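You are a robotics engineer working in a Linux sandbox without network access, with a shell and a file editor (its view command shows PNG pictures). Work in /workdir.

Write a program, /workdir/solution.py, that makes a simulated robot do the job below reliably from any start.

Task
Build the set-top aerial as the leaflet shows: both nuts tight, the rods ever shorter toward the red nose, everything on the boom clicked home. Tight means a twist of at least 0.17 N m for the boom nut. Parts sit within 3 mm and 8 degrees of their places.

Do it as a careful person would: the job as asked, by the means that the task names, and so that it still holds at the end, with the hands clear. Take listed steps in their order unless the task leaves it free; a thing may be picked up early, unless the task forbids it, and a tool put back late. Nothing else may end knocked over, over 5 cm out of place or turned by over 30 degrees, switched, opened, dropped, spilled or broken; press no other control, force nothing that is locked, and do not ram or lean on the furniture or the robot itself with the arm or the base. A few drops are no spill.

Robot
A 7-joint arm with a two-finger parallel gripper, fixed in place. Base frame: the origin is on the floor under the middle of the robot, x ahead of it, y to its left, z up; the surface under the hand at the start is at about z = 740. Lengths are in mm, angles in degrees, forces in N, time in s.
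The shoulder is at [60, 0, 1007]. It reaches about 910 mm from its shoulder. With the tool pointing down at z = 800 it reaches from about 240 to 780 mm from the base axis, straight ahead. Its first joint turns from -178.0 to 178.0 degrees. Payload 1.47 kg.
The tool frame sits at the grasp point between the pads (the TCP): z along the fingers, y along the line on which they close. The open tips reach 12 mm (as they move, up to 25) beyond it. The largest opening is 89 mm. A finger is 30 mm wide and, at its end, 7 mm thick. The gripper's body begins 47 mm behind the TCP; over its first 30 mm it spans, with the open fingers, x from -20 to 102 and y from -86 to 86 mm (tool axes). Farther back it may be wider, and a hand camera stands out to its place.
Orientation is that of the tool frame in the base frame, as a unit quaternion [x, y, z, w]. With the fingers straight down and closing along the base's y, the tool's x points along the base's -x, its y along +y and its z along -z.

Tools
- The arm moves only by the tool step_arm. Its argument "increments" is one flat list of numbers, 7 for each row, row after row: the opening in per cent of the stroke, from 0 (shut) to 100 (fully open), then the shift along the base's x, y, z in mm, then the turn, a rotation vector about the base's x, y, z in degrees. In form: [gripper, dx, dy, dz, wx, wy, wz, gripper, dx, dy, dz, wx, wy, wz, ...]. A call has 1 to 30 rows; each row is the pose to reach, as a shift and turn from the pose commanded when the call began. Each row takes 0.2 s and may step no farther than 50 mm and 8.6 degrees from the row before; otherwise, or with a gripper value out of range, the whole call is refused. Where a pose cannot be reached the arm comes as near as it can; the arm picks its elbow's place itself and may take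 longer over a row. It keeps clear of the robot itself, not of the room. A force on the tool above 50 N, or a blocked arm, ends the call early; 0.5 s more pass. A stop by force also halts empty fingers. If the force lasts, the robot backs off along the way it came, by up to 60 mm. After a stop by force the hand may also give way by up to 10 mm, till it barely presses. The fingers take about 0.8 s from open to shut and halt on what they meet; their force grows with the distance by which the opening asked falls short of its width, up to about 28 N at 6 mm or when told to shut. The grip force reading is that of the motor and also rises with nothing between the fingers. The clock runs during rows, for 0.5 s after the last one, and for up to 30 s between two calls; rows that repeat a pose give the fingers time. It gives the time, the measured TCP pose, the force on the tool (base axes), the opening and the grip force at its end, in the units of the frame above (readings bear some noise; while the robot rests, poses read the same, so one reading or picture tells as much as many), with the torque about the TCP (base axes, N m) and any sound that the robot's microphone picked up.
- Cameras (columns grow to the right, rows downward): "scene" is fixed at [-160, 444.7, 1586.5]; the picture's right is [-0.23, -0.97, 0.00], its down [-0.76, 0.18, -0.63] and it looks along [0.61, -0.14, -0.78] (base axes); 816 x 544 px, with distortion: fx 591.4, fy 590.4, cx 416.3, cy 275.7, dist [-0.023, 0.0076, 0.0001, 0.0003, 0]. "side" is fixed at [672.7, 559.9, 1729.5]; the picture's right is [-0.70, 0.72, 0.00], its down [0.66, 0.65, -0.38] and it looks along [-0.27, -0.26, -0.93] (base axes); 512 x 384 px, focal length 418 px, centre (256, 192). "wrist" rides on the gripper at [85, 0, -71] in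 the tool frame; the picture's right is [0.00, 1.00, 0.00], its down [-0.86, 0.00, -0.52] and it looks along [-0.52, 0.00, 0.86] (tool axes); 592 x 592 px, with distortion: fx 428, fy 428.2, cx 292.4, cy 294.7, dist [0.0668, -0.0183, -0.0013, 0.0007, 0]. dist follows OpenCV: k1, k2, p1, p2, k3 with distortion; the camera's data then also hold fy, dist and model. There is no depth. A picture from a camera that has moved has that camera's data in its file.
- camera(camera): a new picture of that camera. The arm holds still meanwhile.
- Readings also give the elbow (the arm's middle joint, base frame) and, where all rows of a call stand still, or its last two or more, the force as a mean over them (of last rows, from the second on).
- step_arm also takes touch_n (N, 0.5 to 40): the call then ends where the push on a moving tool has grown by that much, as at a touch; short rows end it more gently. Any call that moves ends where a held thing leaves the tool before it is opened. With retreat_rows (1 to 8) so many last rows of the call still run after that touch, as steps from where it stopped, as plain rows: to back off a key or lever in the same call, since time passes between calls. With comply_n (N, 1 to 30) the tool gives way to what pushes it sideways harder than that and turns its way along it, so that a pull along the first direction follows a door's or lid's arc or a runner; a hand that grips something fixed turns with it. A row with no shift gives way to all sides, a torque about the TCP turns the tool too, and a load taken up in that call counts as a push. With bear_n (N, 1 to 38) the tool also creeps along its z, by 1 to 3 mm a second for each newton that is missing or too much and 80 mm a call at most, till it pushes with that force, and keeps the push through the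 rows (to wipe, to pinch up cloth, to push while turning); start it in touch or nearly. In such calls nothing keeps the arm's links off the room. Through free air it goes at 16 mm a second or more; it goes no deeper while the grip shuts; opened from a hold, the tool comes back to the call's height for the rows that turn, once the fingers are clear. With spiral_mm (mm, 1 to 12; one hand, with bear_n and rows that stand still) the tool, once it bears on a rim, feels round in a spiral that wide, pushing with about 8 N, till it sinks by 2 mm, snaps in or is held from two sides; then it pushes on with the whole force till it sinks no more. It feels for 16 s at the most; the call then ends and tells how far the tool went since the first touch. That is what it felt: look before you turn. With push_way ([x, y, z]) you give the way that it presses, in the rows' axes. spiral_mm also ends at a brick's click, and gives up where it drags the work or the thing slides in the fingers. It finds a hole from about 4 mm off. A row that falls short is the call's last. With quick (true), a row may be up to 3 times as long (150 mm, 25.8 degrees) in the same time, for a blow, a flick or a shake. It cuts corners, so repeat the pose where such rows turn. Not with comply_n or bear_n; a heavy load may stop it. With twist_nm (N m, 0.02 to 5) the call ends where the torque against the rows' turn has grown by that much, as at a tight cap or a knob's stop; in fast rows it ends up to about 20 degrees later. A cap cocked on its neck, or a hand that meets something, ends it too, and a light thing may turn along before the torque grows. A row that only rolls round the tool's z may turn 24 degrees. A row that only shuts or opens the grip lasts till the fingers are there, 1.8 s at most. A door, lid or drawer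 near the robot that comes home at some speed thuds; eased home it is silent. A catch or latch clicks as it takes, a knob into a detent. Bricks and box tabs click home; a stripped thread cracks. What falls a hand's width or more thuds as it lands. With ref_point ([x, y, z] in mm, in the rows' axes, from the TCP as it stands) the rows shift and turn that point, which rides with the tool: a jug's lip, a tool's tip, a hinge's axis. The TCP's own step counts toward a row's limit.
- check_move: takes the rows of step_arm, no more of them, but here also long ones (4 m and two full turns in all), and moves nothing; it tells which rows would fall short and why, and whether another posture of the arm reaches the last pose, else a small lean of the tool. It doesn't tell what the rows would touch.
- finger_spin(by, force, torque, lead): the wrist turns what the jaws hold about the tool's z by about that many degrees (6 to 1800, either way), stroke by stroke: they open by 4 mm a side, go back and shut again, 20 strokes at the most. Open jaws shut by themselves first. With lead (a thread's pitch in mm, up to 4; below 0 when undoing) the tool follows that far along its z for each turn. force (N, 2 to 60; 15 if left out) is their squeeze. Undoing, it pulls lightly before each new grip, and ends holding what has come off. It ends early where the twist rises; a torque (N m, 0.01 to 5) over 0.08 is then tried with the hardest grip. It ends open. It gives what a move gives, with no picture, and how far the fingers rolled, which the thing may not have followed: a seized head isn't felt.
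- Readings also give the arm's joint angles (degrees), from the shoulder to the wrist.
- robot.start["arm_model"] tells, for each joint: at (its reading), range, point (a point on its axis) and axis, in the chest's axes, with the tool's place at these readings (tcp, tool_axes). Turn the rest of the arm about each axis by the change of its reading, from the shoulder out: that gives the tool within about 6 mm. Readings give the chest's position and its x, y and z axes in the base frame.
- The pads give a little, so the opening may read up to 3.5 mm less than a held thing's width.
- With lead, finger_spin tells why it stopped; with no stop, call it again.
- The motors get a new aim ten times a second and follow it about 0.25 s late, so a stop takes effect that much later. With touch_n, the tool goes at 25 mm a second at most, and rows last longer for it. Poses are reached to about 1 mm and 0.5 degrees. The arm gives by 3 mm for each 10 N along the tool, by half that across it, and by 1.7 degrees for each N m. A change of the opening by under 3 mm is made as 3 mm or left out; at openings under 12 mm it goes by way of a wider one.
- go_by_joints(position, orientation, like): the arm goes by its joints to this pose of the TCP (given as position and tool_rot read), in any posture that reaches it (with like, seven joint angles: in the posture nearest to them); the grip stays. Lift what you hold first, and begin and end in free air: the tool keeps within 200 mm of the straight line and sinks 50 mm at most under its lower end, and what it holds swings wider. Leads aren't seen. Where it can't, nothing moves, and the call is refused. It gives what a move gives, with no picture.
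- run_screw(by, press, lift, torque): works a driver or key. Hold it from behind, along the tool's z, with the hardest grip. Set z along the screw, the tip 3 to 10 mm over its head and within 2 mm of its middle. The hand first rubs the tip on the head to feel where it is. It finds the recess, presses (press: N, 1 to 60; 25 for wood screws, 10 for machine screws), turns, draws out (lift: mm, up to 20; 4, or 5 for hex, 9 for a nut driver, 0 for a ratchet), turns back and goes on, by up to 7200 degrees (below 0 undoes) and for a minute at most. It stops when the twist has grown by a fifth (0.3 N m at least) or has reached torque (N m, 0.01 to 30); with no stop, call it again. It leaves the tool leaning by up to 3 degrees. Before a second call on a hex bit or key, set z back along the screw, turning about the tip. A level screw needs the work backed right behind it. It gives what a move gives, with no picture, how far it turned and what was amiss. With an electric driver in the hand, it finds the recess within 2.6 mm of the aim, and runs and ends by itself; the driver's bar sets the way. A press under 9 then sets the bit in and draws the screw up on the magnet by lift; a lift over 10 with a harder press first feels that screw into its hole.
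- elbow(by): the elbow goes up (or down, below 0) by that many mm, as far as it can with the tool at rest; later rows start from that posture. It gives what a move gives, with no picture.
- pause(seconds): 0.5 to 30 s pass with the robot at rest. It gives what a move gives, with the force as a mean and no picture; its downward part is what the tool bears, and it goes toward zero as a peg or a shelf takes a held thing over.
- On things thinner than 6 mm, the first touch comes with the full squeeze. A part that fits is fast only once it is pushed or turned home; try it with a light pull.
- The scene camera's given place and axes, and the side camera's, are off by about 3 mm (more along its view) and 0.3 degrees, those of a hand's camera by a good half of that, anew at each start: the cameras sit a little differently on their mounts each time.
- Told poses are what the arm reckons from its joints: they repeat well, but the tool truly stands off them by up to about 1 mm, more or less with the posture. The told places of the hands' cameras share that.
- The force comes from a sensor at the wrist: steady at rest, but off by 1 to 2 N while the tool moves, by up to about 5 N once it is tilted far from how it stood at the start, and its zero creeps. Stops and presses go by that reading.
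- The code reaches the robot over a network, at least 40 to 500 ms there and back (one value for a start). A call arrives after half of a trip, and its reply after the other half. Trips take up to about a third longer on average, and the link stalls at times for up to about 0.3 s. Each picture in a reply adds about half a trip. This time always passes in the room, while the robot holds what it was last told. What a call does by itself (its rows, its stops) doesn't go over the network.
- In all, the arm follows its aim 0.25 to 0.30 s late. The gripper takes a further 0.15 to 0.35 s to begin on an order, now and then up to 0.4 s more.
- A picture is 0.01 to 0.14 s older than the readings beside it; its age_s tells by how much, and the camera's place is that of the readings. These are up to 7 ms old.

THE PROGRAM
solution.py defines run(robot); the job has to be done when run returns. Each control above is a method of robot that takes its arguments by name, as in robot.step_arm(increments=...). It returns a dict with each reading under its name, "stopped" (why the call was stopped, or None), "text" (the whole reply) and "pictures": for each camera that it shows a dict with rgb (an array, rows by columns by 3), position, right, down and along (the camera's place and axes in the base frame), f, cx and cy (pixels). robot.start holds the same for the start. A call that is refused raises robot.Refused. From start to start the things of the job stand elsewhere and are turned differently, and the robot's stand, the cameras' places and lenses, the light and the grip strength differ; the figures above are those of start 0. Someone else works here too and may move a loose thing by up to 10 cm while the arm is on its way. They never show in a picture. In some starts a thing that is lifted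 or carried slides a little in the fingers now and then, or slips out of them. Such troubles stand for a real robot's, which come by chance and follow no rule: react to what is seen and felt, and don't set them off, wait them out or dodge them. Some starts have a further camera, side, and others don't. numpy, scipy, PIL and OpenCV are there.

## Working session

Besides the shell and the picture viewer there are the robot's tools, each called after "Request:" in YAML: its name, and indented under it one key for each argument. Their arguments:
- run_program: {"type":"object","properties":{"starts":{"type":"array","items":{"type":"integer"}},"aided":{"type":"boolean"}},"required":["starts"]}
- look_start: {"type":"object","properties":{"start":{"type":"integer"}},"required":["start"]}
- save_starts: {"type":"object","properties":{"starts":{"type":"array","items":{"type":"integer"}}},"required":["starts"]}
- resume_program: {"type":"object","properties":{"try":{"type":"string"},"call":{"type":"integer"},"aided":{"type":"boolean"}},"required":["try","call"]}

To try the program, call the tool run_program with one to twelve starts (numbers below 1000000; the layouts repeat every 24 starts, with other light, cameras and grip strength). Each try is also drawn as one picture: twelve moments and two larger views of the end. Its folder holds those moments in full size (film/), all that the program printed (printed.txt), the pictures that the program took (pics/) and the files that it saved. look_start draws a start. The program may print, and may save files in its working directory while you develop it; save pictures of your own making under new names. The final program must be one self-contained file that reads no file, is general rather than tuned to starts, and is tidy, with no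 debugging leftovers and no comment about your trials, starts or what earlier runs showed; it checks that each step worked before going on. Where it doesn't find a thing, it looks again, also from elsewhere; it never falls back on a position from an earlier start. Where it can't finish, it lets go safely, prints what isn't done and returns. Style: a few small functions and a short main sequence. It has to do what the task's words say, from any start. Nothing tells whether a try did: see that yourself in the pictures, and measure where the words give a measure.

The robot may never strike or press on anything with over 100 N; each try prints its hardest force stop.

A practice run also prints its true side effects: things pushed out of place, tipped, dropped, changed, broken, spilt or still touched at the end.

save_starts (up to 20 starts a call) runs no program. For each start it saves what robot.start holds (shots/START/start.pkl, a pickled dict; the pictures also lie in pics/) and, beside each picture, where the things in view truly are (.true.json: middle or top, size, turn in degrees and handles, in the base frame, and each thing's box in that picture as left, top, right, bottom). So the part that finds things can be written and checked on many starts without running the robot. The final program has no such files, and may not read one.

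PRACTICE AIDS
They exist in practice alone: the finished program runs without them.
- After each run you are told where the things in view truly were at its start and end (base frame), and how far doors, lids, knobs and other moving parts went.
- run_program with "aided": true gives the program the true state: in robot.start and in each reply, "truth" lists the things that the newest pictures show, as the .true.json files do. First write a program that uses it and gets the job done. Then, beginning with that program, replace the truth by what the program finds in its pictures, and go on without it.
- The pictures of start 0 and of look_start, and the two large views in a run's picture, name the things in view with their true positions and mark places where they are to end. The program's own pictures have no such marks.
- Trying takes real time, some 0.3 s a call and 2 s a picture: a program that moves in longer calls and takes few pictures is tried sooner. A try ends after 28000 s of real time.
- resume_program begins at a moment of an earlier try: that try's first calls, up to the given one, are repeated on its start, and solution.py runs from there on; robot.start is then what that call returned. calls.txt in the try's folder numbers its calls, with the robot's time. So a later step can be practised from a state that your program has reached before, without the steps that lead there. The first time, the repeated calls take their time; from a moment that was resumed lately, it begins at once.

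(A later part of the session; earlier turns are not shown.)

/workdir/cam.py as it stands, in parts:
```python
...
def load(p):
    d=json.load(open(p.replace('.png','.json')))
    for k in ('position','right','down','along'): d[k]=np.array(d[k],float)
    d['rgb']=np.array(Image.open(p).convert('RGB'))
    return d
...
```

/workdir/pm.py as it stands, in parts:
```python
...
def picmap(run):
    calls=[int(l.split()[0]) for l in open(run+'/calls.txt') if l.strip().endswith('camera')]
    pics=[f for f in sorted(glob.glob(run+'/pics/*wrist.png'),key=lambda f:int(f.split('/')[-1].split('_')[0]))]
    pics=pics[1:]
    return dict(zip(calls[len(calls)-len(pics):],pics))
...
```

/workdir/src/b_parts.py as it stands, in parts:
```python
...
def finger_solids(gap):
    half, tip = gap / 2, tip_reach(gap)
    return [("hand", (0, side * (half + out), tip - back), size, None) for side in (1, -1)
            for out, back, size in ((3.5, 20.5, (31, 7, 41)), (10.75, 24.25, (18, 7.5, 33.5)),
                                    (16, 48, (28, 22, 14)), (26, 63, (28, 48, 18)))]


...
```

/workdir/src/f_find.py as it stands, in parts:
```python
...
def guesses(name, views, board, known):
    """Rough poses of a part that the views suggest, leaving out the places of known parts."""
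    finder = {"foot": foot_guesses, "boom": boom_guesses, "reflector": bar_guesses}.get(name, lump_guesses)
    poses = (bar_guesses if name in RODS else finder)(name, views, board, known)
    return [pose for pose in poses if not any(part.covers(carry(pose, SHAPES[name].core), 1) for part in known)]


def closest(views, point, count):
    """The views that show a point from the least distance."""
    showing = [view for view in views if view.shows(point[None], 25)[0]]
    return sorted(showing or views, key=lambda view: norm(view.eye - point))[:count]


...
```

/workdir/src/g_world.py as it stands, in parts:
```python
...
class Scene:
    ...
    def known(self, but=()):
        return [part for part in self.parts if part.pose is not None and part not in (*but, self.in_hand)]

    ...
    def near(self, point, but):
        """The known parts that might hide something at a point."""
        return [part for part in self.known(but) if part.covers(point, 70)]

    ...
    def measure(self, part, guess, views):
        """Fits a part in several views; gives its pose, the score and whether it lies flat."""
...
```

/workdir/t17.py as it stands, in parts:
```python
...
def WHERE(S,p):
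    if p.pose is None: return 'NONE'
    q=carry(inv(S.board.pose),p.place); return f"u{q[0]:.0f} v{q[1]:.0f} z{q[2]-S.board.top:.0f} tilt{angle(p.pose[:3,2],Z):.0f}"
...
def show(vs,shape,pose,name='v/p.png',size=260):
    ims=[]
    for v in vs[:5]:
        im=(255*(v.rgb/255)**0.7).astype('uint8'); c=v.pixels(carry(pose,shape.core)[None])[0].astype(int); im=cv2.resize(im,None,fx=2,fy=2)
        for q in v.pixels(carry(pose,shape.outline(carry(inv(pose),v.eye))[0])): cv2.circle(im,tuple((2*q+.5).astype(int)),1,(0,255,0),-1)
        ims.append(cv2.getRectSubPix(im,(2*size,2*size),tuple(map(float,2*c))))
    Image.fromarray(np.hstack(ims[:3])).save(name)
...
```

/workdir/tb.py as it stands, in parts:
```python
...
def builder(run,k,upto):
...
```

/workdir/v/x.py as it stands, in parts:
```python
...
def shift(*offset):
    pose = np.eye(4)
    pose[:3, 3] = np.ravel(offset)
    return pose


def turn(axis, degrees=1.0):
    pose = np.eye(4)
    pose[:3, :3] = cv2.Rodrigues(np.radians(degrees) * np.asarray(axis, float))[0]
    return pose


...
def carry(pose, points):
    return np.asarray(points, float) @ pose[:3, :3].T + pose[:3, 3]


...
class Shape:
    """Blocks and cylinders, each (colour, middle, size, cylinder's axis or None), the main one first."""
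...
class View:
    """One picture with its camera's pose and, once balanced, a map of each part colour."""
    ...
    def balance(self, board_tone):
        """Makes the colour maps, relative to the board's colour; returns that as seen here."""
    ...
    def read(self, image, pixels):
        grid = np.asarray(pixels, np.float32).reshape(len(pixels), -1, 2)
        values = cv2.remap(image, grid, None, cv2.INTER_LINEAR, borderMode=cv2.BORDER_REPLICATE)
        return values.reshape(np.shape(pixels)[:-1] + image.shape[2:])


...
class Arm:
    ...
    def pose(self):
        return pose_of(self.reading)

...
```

View /workdir/v/p.png

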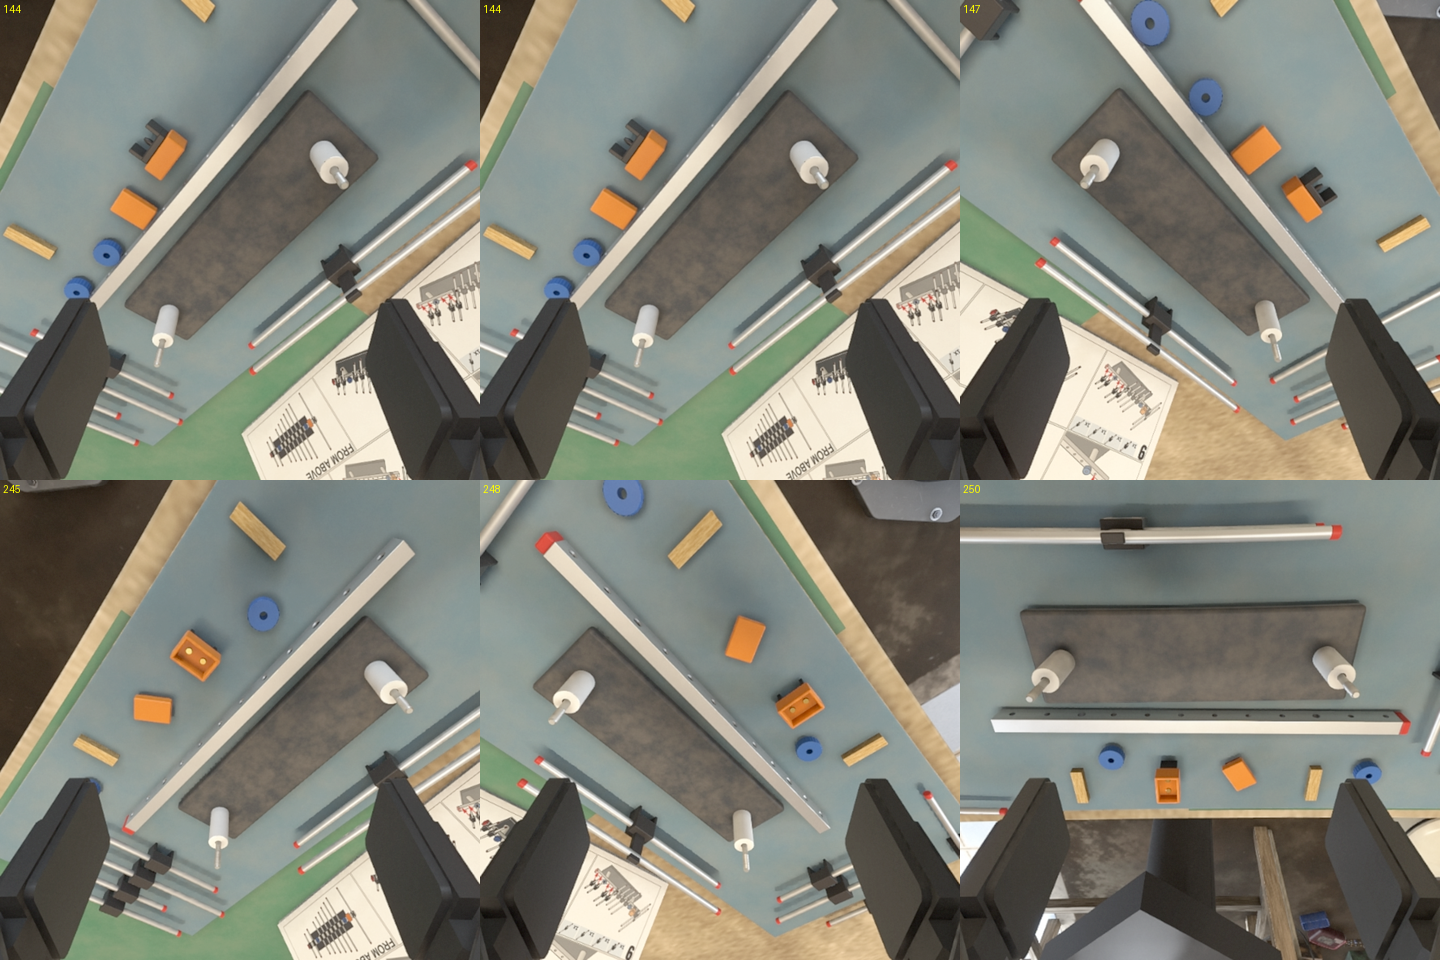

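```bash
cd /workdir && cat t18.py; cat t13.py; cat off.py; cat src/c_vision.py; ls runs/027_start101/*.pkl
```

```text
exec(open('t17.py').read().split("if __name__")[0])
def test(run,k,upto,name,a,b_,gone=()):
    b=builder(run,k,upto); S=b.scene
    for g in gone: S.named(g)[0].pose=None
    p=[q for q in S.named(name) if not q.mounted][0]; p.pose=None; t=time.time(); S.detect([p],views_of(S,run,a,b_)); print(f'{time.time()-t:.0f}s')
test('026_start99',99,7,'reflector',345,360,['rod 240'])
test('026_start97',97,6,'lid',297,310)
test('026_start100',100,3,'nut',118,131)
test('026_start98',98,15,'rod 120',703,718)
test('025_start85',85,5,'box',202,217)
exec(open('tb.py').read()); exec(open('tp.py').read().split("exec(open('off.py').read())")[1].split("if __name__")[0])
b=builder(sys.argv[1],int(sys.argv[2]),0); out=[]; t=time.time(); simulate(b,out); print(f'{time.time()-t:.0f}s',' | '.join(out))
import glob,json,sys,time,pickle
from cam import load
from PIL import Image
for _f in sorted(glob.glob('/workdir/src/[a-y]_*.py')): exec(compile(open(_f).read(),_f,'exec'))
NOTE=HOOK=lambda *a:None
WHERE=lambda *a:''
NAMES={'aerial boom':'boom','boom pillar':'pillar','boom nut':'nut','twin-rod reflector':'reflector','terminal box':'box','terminal box lid':'lid'}
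def nm(t): return NAMES.get(t['name']) or 'rod %d'%t['size'][1]
def truth(k): return [dict(t,nm=nm(t)) for t in json.load(open(f'/workdir/shots/{k%24}/pics/000_scene.true.json'))['things']]
def views_of(run,n=None):
    vs=[View(load(f),Shape(finger_solids(89))) for f in sorted(glob.glob(run+'/pics/*wrist.png'))[:n]]
    tone=vs[0].board_tone()
    for v in vs: v.balance(tone)
    return vs
def draw(v,shape,T,size=300,half=40):
    c=v.pixels(carry(T,shape.middle)); h=half*428/norm(v.eye-T[:3,3]); s=size/2/h
    M=np.array([[s,0,size/2-s*c[0]],[0,s,size/2-s*c[1]]]); im=cv2.warpAffine((255*(v.rgb/255)**.7).astype('uint8'),M,(size,size),flags=cv2.INTER_CUBIC)
    m=match_edges(v,shape,T,2)
    if m:
        for p,a in zip(v.pixels(m[0]),m[4]): cv2.circle(im,tuple(int(x) for x in (p*s+M[:,2]).round()),1,(0,255,0) if a==a else (255,255,0),-1)
    return im
# ---------------------------------------------------------------- pictures

def soft(value, edge, width):
    return np.clip((value - edge) / width + 0.5, 0, 1)


class View:
    """One picture with its camera's pose and, once balanced, a map of each part colour."""

    def __init__(self, picture, fingers):
        self.told = np.eye(4)
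        self.told[:3] = np.transpose([picture[k] for k in ("right", "down", "along", "position")])
        self.told[:3, :3] = Rotation.from_matrix(self.told[:3, :3]).as_matrix()
        self.pose, self.tool = self.told, self.told @ inv(CAMERA)
        self.focal = np.array([picture["f"], picture.get("fy", picture["f"])], float)
        self.centre = np.array([picture["cx"], picture["cy"]], float)
        self.dist = np.array(picture.get("dist", np.zeros(5)), float)
        self.rgb = cv2.GaussianBlur(picture["rgb"].astype(np.float32), (0, 0), 0.7)
        self.size = np.array(self.rgb.shape[1::-1])
        self.fingers = fingers
        self.maps = {}

    @property
    def eye(self):
        return self.pose[:3, 3]

    def clear(self):
        """The pixels that the fingers leave free."""
        mask = np.ones(self.size[::-1], np.uint8)
        corners = self.pixels(carry(self.tool, self.fingers.corners)).reshape(8, -1, 2)
        for solid in np.moveaxis(corners, 1, 0):
            cv2.fillConvexPoly(mask, cv2.convexHull(solid.astype(np.int32)), 0)
        return cv2.erode(mask, np.ones((9, 9))) > 0

    def tones(self):
        """Warmth, greenness and lightness of each pixel, as logarithms."""
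        red, green, blue = np.moveaxis(np.log(self.rgb + 2), -1, 0)
        return np.dstack([red - blue, green - (red + blue) / 2, (red + green + blue) / 3])

    def board_tone(self):
        """The tone of the largest light blue-grey area, or None."""
        tones = self.tones()[::6, ::6].reshape(-1, 3)
        bluish = tones[(np.abs(tones - (0, 0.06, 4.6)) < (0.28, 0.09, 0.8)).all(1)]
        if len(bluish) < 150:
            return None
        near = (np.abs(bluish[::12, None] - bluish) < (0.06, 0.04, 0.3)).all(2)
        return np.median(bluish[near[near.sum(1).argmax()]], 0)

    def balance(self, board_tone):
        """Makes the colour maps, relative to the board's colour; returns that as seen here."""
        tones = self.tones()
        sample = tones[::4, ::4].reshape(-1, 3)
        alike = (np.abs(sample - board_tone) < (0.09, 0.05, 0.9)).all(1)
        if alike.mean() > 0.02:
            board_tone = np.array([*board_tone[:2], np.median(sample[alike, 2])])
        warm, green, light = np.moveaxis((tones - board_tone).astype(np.float32), -1, 0)
        grey = soft(warm, 0.12, 0.12) * soft(-warm, -0.47, 0.12) * soft(-green, -0.08, 0.08)
        self.maps = {
            "red": soft(-green, 0.3, 0.15) * soft(warm, 0.6, 0.2),
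            "orange": soft(warm, 1.15, 0.3) * soft(green, -0.25, 0.1),
            "blue": soft(-warm, 0.42, 0.2),
            "black": soft(-light, 0.42, 0.2) * soft(warm, 0.08, 0.12) * soft(-warm, -0.75, 0.2)
            * soft(-green, -0.1, 0.1),
            "iron": grey * soft(-light, -0.1, 0.2),
            "metal": np.maximum(grey * soft(light, -0.3, 0.2), soft(light, 0.5, 0.2) * soft(-warm, -0.45, 0.1)),
            "board": soft(-np.abs(warm), -0.14, 0.1) * soft(-np.abs(green), -0.1, 0.08)
            * soft(-light, -0.45, 0.2),
            "wood": soft(warm, 0.55, 0.1) * soft(-warm, -1.1, 0.2) * soft(green, -0.1, 0.1) * soft(light, -0.4, 0.2),
        }
        return board_tone

    def pixels(self, points):
        local = (np.asarray(points, float) - self.eye) @ self.pose[:3, :3]
        x, y = np.moveaxis(np.clip(local[..., :2] / np.maximum(local[..., 2:], 1), -1.4, 1.4), -1, 0)
        k1, k2, p1, p2, k3 = self.dist
        r2 = x * x + y * y
        gain = 1 + r2 * (k1 + r2 * (k2 + r2 * k3))
        bent = [x * gain + 2 * p1 * x * y + p2 * (r2 + 2 * x * x),
                y * gain + 2 * p2 * x * y + p1 * (r2 + 2 * y * y)]
        return np.stack(bent, -1) * self.focal + self.centre

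    def rays(self, pixels):
        matrix = np.array([[self.focal[0], 0, self.centre[0]], [0, self.focal[1], self.centre[1]], Z])
        flat = cv2.undistortPoints(np.reshape(pixels, (-1, 1, 2)).astype(float), matrix, self.dist)[:, 0]
        return unit(np.c_[flat, np.ones(len(flat))] @ self.pose[:3, :3].T)

    def at_height(self, pixels, z):
        rays = self.rays(pixels)
        return self.eye + rays * (z - self.eye[2]) / np.minimum(rays[:, 2:], -0.05)

    def shows(self, points, margin=4):
        """Which points lie in the picture and not behind the fingers."""
        pixels = self.pixels(points)
        shown = ((pixels > margin) & (pixels < self.size - 1 - margin)).all(1)
        if shown.any():
            to_tool = inv(self.tool)
            shown[shown] = ~self.fingers.hides(carry(to_tool, points[shown]), carry(to_tool, self.eye), 0.5)
        return shown

    def read(self, image, pixels):
        grid = np.asarray(pixels, np.float32).reshape(len(pixels), -1, 2)
        values = cv2.remap(image, grid, None, cv2.INTER_LINEAR, borderMode=cv2.BORDER_REPLICATE)
        return values.reshape(np.shape(pixels)[:-1] + image.shape[2:])


# ---------------------------------------------------------------- fitting shapes to pictures

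def match_edges(view, shape, pose, reach, others=()):
    """Looks up to `reach` pixels across each edge of a shape for that edge in the picture.

    Gives the samples' points, their normals in the picture, the offsets found, how sure each is
    and which samples lie on the shape's rim.
    """
    point, out, tangent, colour, rim = shape.outline(carry(inv(pose), view.eye))
    point = carry(pose, point)
    keep = view.shows(point) & (rim if reach > 3 else True)
    for other in others:
        if keep.any():
            back = inv(other.pose)
            keep[keep] = ~other.shape.hides(carry(back, point[keep]), carry(back, view.eye), 0.5)
    if keep.sum() < 6:
        return None
    point, colour, rim = point[keep], colour[keep], rim[keep]
    pixel = view.pixels(point)
    along = unit(view.pixels(point + tangent[keep] @ pose[:3, :3].T * 0.1) - pixel)
    normal = along[:, ::-1] * (1, -1)
    normal[((view.pixels(point + out[keep] @ pose[:3, :3].T * 0.1) - pixel) * normal).sum(1) < 0] *= -1
    steps = np.arange(-reach - 3, reach + 3.1, 0.5)
    line = pixel[:, None] + steps[:, None] * normal[:, None]
    lines = np.stack([line - 1.2 * along[:, None], line, line + 1.2 * along[:, None]], 2)
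    inside = np.zeros(line.shape[:2])
    for name in np.unique(colour):
        inside[colour == name] = view.read(view.maps[name], lines[colour == name]).mean(2)
    drop = sum(inside[:, 6 - k:-6 - k] - inside[:, 6 + k:len(steps) - 6 + k] for k in (2, 4, 6)) / 3
    offsets = steps[6:-6]
    if reach > 3:
        response = np.maximum(drop, 0) * (1 - 0.5 * (offsets / reach) ** 2)
        sure = response.max(1) ** 2
    else:
        rgb = np.sqrt(view.read(view.rgb, lines).mean(2))
        response = np.linalg.norm(rgb[:, 7:-5] - rgb[:, 5:-7], axis=2)
        response *= np.where(rim[:, None], 0.3 + soft(drop, 0.25, 0.4), 1)
        sure = np.clip((response.max(1) - 0.15) / 0.5, 0, 1) * np.where(rim, 1, 0.5)
    best = np.clip(response.argmax(1), 1, len(offsets) - 2)
    before, peak, after = (response[np.arange(len(best)), best + k] for k in (-1, 0, 1))
    sure = sure * (peak >= np.maximum(before, after))
    found = offsets[best] + 0.25 * np.clip((after - before) / (2 * peak - before - after + 1e-9), -1, 1)
    agree = np.where(rim, inside[:, len(steps) // 2 - 4], np.nan)
    return point, normal, found, sure, agree


def pixel_slopes(view, points, normals, pivot):
    """How far points move along their picture normals per mm and degree of a rigid step."""
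    pixel = view.pixels(points)
    slope = np.stack([((view.pixels(points + 0.1 * a) - pixel) * normals).sum(1) for a in (X, Y, Z)], 1) * 10
    return np.c_[slope, np.radians(np.cross(points - pivot, slope))]


def fit(shape, guess, views, slack, reaches, others=(), axes=np.eye(4)):
    """Moves a shape from a guess till its edges lie on those in the views.

    `slack` tells how far it is likely to be off: three shifts and three turns along the axes.
    Gives the pose and a score from 0 to 1.
    """
    frame = np.kron(np.eye(2), axes[:3, :3])
    pose, moved, prior = guess, np.zeros(6), frame / np.square(slack) @ frame.T
    for reach in reaches:
        pivot = carry(pose, shape.middle)
        found = [(view, match_edges(view, shape, pose, reach, others)) for view in views]
        found = [(pixel_slopes(view, *match[:2], pivot), *match[2:]) for view, match in found if match]
        if not found:
            return guess, 0.0
        slopes, offsets, sure, agree = (np.concatenate(column) for column in zip(*found))
        step, noise = np.zeros(6), max(reach / 3, 0.5)
        for width in (3 * noise, 2 * noise, noise, noise):
            left = offsets - slopes @ step
            weighted = slopes.T * sure / (1 + (left / width) ** 2) ** 2 / (3 * noise) ** 2
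            step = np.linalg.solve(weighted @ slopes + prior, weighted @ offsets - prior @ moved)
        pose, moved = nudge(pose, step, pivot), moved + step
    rim = ~np.isnan(agree)
    if rim.sum() < 12:
        return pose, 0.0
    on_edge = np.minimum(2 * sure, 1) * np.exp(-(offsets - slopes @ step) ** 2 / 2)
    return pose, float(np.mean(on_edge[rim] * (0.3 + 0.7 * agree[rim])))


runs/027_start101/det123.pkl
runs/027_start101/det149.pkl
runs/027_start101/det236.pkl
runs/027_start101/det250.pkl
runs/027_start101/det274.pkl
runs/027_start101/det283.pkl
runs/027_start101/det292.pkl
runs/027_start101/det303.pkl
runs/027_start101/det312.pkl
runs/027_start101/det321.pkl
runs/027_start101/det332.pkl
runs/027_start101/det343.pkl
runs/027_start101/det354.pkl
runs/027_start101/det365.pkl
runs/027_start101/det374.pkl
runs/027_start101/det383.pkl
runs/027_start101/det392.pkl
runs/027_start101/det401.pkl
runs/027_start101/scene.pkl
```

```bash
cd /workdir && cat t17.py tb.py tp.py; cat mc.py
```

```text
exec(open('tb.py').read()); from pm import picmap
def NOTE(*a): print(*a)
def WHERE(S,p):
    if p.pose is None: return 'NONE'
    q=carry(inv(S.board.pose),p.place); return f"u{q[0]:.0f} v{q[1]:.0f} z{q[2]-S.board.top:.0f} tilt{angle(p.pose[:3,2],Z):.0f}"
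def views_of(S,run,a,b):
    m=picmap(glob.glob(f'runs/{run}*')[0]); vs=[View(load(f),Shape(finger_solids(40))) for c,f in m.items() if a<=c<=b]
    for v in vs: v.pose=v.told@S.mounting; v.balance(S.tone)
    return vs
def show(vs,shape,pose,name='v/p.png',size=260):
    ims=[]
    for v in vs[:5]:
        im=(255*(v.rgb/255)**0.7).astype('uint8'); c=v.pixels(carry(pose,shape.core)[None])[0].astype(int); im=cv2.resize(im,None,fx=2,fy=2)
        for q in v.pixels(carry(pose,shape.outline(carry(inv(pose),v.eye))[0])): cv2.circle(im,tuple((2*q+.5).astype(int)),1,(0,255,0),-1)
        ims.append(cv2.getRectSubPix(im,(2*size,2*size),tuple(map(float,2*c))))
    Image.fromarray(np.hstack(ims[:3])).save(name)
if __name__=='__main__':
    b=builder('026_start99',99,7); S=b.scene; S.named('rod 240')[0].pose=None; p=S.named('reflector')[0]; vs=views_of(S,'026_start99',345,360)
    global_fit=[]
    for g in guesses('reflector',vs,S.board,S.known([p])):
        p.pose,s=fit(p.shape,g,closest(vs,carry(g,p.shape.core),3),ROUGH,(10,6,4,2.5)); w=WHERE(S,p); r=S.measure(p,p.pose,vs); p.pose=r[0]; print(w,round(s,2),WHERE(S,p),round(r[1],2),r[2],S.clashes(p.cloud)); global_fit.append((r[1],r[0]))
    show(vs,p.shape,max(global_fit,key=lambda x:x[0])[1])
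exec(open('off.py').read())
def builder(run,k,upto):
    st=pickle.load(open(f'shots/{k%24}/start.pkl','rb')); sc=pickle.load(open(glob.glob(f'runs/{run}*/scene.pkl')[0],'rb'))
    b=Builder(type('R0',(),{'start':st})); S=b.scene
    S.board=Board.__new__(Board); S.board.__dict__=sc['board']; S.fixtures=sc['fixtures']; S.mounting=sc['mounting']; S.tone=sc['tone']
    for p,(n,T,f) in zip(S.parts,sc['parts']): p.pose=T; p.flat=f
    for s in STEPS[:upto]:
        p=next(p for p in S.named(s.name) if not p.mounted); p.pose=b.scene.seats(s)[0]; p.mounted=True
    return b
exec(open('off.py').read())
# offline planning of the whole build on the true layouts
def fake(k):
    st=pickle.load(open(f'shots/{k}/start.pkl','rb'))
    class R: start=st
    b=Builder(R); S=b.scene; T=truth(k)
    B=Board.__new__(Board); B.top=748; B.half=np.array([360,163.])
    slots={'rod 260':258,'rod 240':-222,'rod 220':334,'rod 200':-298,'rod 180':220,'rod 160':-336,'rod 140':-260,'rod 120':296}
    U=unit(np.array([1.,-1,0])); V=unit(np.array([1.,1,0]))
    c=np.median([np.array(t['centre'])-U*slots[t['nm']]-V*17 for t in T if t['nm'] in slots],0)
    B.pose=shift(c[0],c[1],0)@turn(Z,-45); S.board=B
    area=B.area(0); loc=carry(inv(B.pose),area)
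    vb=carry(inv(B.pose),next(t['centre'] for t in T if t['nm']=='boom'))[1]
    S.fixtures=np.r_[area[(np.abs(np.abs(loc[...,0])-128)<6)&(np.abs(loc[...,1]-vb)<23)]+Z*8,area[B.overhang(area)>-2.5]]
    S.named('foot')[0].pose=B.pose@shift(0,27,748)
    for t in T:
        p=next(p for p in S.named(t['nm']) if p.pose is None)
        p.pose=shift(t['centre'])@turn(Z,t['yaw'])@turn(Y,t['tilt']*SIGN)@shift(-p.shape.middle)
        if p.name!='boom':
            p.pose=shift(Z*(t['foot_top_z'][0] if t['tilt'] in(0,90) else p.cloud[:,2].min())-Z*p.cloud[:,2].min())@p.pose
    return b
SIGN=-1 if '-m' in sys.argv else 1
def simulate(b,out):
    S=b.scene; st={}
    def take(part,grip): st.update(part=part,grip=grip,t=time.time())
    def set_down(pose):
        p,g=st['part'],st['grip']; a=(p.pose@g.tool)[:3,2]; c=(pose@g.tool)[:3,2]
        out.append(f"{p.name}{'*' if g.width<10 else ''} {angle(p.pose[:3,2],Z):.0f}>{angle(pose[:3,2],Z):.0f} L{angle(a,-Z):.0f}>{angle(c,-Z):.0f} @{carry(inv(S.board.pose),pose[:3,3])[:2].round().astype(int)}")
        p.pose=settled(p.shape,pose,[748])
        if p.name in EITHER_WAY_UP and p.pose[2,2]<-.9: p.pose=p.pose@shift(0,0,p.shape.high[2])@turn(X,180)
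    def finish(step,part):
        part.pose=b.scene.seats(step)[0]; part.mounted=True
        if step.name=='boom': out.append('BOOM')
        if st['grip'].cost>1: out.append(f"{part.name}:c{st['grip'].cost:.0f}")
    def shove(part):
        if not (plan:=Room(S,part).shove()): return False
        g,sl=plan; out.append(f"SHOVE L{angle((part.pose@g.tool)[:3,2],-Z):.0f} g{g.gap} {carry(turn(Z,45),sl)[:2].round()}"); part.pose=shift(sl)@part.pose; return True
    b.shove=shove; b.take=take; b.set_down=set_down; b.insert=lambda s:None; b.finish=finish
    def locate(name):
        if any(p.doubted for p in S.parts):
            p=next(p for p in S.parts if p.doubted); raise GiveUp(f'FAIL {p.name} tilt {angle(p.pose[:3,2],Z):.0f} at {carry(inv(S.board.pose),p.place).round()}')
        return [p for p in S.named(name) if not p.mounted]
    b.locate=locate
    try: b.build()
    except GiveUp as e: out.append(str(e))
if __name__=='__main__':
  for k in [int(a) for a in sys.argv[1:] if a[0]!='-']:
    out=[]; t=time.time(); simulate(fake(k),out)
    print(k,f'{time.time()-t:.0f}s',' | '.join(out),flush=True)
exec(open('tp.py').read().split("if __name__")[0])
import signal
def perturb(b,rng):
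    S=b.scene; d=shift(*rng.normal(0,1.2,2),0)
    S.board.pose=d@S.board.pose; S.fixtures=carry(d,S.fixtures)
    for p in S.parts: p.pose=nudge(p.pose,np.r_[rng.normal(0,0.7,2),0,0,0,rng.normal(0,0.7)],p.place)
def staged(k,n,rng):
    b=fake(k); perturb(b,rng); S=b.scene
    for s in STEPS[:n]:
        p=next(p for p in S.named(s.name) if not p.mounted); p.pose=b.scene.seats(s)[0]; p.mounted=True
    return b
def drop(b,step,rng):
    S=b.scene; p=next(p for p in S.named(step.name) if not p.mounted); a=p.place; c=b.scene.seats(step)[0][:3,3]
    for _ in range(500):
        xy=a+(c-a)*rng.uniform()+np.r_[rng.normal(0,45,2),0] if not NEAR[0] else c+np.r_[rng.normal(0,35,2),0]
        rolls=[turn(Y,r) for r in (0,90,-90,180)]+([] if p.has_bar or p.name=='boom' else [turn(X,90)])
        if p.name=='pillar': rolls=rolls[:2]
        if p.name=='reflector': rolls=rolls[:3]
        if p.name=='boom': rolls=[rolls[0],rolls[0],turn(X,90)]
        T=shift(xy)@turn(Z,rng.uniform(0,360))@rolls[rng.integers(len(rolls))]@shift(-p.shape.core)
        for fl in (740,748,762):
            T=dropped(p.shape,T,[fl]); pts=carry(T,p.shape.cloud); loc=carry(inv(S.board.pose),pts)
            if loc[:,1].min()<-230 or carry(inv(S.board.pose),carry(T,p.shape.core))[1]<-180 or S.board.before_leaflet(pts)<0: break
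            if (pts[:,2]<S.board.floor(pts)-.1).any(): continue
            if any(o.shape.distances(carry(inv(o.pose),pts)).min()<-0.1 for o in S.known([p])): continue
            if fl==762 and not S.foot.covers(carry(T,p.shape.core)*(1,1,0)+Z*755,-3): break
            if fl==748 and S.board.overhang(carry(T,p.shape.core))>0: break
            if len(S.fixtures) and p.shape.distances(carry(inv(T),S.fixtures[S.fixtures[:,2]>750])).min()<0: break
            if any(o.shape.hides(carry(inv(o.pose),pts[::5]),carry(inv(o.pose),pts.mean(0)+Z*5000),0).mean()>(1.4 if not p.has_bar else 0.0) for o in S.known([p])): break
            p.pose=T; return p
class Done(Exception): pass
NEAR=[0]
def case(seed):
    NEAR[0]=seed>=1000
    rng=np.random.default_rng(seed); k=int(rng.integers(24)); n=int(rng.integers(len(STEPS)))
    if seed>=2000: n=int(rng.choice([0,1,3,4,5,6]))
    b=staged(k,n,rng); p=drop(b,STEPS[n],rng); return k,n,b,p
def alarm(*a): raise GiveUp('TIMEOUT')
if __name__=='__main__':
  signal.signal(signal.SIGALRM,alarm)
  mode=sys.argv[1]
  for seed in [int(a) for a in sys.argv[2:]]:
    out=[]; t=time.time(); signal.alarm(240)
    if mode=='p':
        b=fake(seed%24); perturb(b,np.random.default_rng(seed)); head=f'L{seed%24}'
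    else:
        k,n,b,p=case(seed); q=carry(inv(b.scene.board.pose),p.place)
        head=f"L{k} n{n} {p.name} tilt{angle(p.pose[:3,2],Z):.0f} u{q[0]:.0f} v{q[1]:.0f} z{q[2]:.0f} yaw{heading(p.pose[:3,1])+45:.0f}"
        b.make_way=lambda s:False; b.scene.to_do=lambda: [] if p.mounted else [STEPS[n]]
        for o in b.scene.named(p.name):
            if o is not p and not o.mounted: o.pose=None
        b.scene.parts=[o for o in b.scene.parts if o.pose is not None]
    simulate(b,out); signal.alarm(0)
    print(seed,head,f'{time.time()-t:.0f}s',' | '.join(out),flush=True)
```

```bash
cd /workdir && cp -r src v/src_027 && cat > t19.py <<'E'
exec(open('t17.py').read().split("if __name__")[0])
def state(run,k,n):
    b=builder(run,k,0); S=b.scene; d=pickle.load(open(glob.glob(f'runs/{run}*/det{n}.pkl')[0],'rb'))
    for p,(nm_,T,f,m) in zip(S.parts,d['parts']): p.pose,p.flat,p.mounted=T,f,m
    m=picmap(glob.glob(f'runs/{run}*')[0]); vs=[View(load(m[c]),Shape(finger_solids(89))) for c in d['calls']]
    for v in vs: v.pose=v.told@S.mounting; v.balance(S.tone)
    return b,[S.parts[i] for i in d['sought']],vs
if __name__=='__main__':
  for n in (149,250):
    b,ps,vs=state('027_start101',101,n); S=b.scene; p=ps[0]; p.pose=None
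    for g in guesses('boom',vs,S.board,S.known([p])):
        p.pose,s=fit(p.shape,g,closest(vs,carry(g,p.shape.core),3),ROUGH,(10,6,4,2.5)); w=WHERE(S,p); r=S.measure(p,p.pose,vs); p.pose=r[0]; print(w,round(s,2),WHERE(S,p),round(r[1],2),r[2])
    for roll in (90,-90):
        T=S.board.pose@shift(0,-36,758)@turn(X,roll)@shift(0,0,-7); T,s=fit(p.shape,T,vs,ON_FLOOR,(6,4,3,*FINE),S.near(T[:3,3],[p])); p.pose=T; print(roll,WHERE(S,p),s)
    show(vs,p.shape,T,size=200)
E
OPENBLAS_NUM_THREADS=1 python3 t19.py
```

```text
u3 v-39 z5 tilt2 0.46 u3 v-39 z7 tilt1 0.34 False
u-3 v-36 z10 tilt99 0.76 u-2 v-36 z12 tilt101 0.54 False
90 u-2 v-37 z10 tilt90 0.5615936252470636
-90 u-2 v-37 z10 tilt90 0.568237093029322
u2 v-40 z14 tilt0 0.35 u3 v-41 z15 tilt0 0.29 True
u2 v-35 z13 tilt113 0.68 u3 v-35 z12 tilt108 0.42 False
u4 v-38 z9 tilt7 0.35 u4 v-38 z7 tilt0 0.35 True
u2 v-35 z13 tilt113 0.7 u3 v-35 z12 tilt108 0.42 False
u-106 v128 z61 tilt96 0.15 u-106 v129 z63 tilt103 0.11 False
90 u3 v-38 z10 tilt90 0.5304518592715842
-90 u2 v-37 z10 tilt90 0.5299691750732286
```

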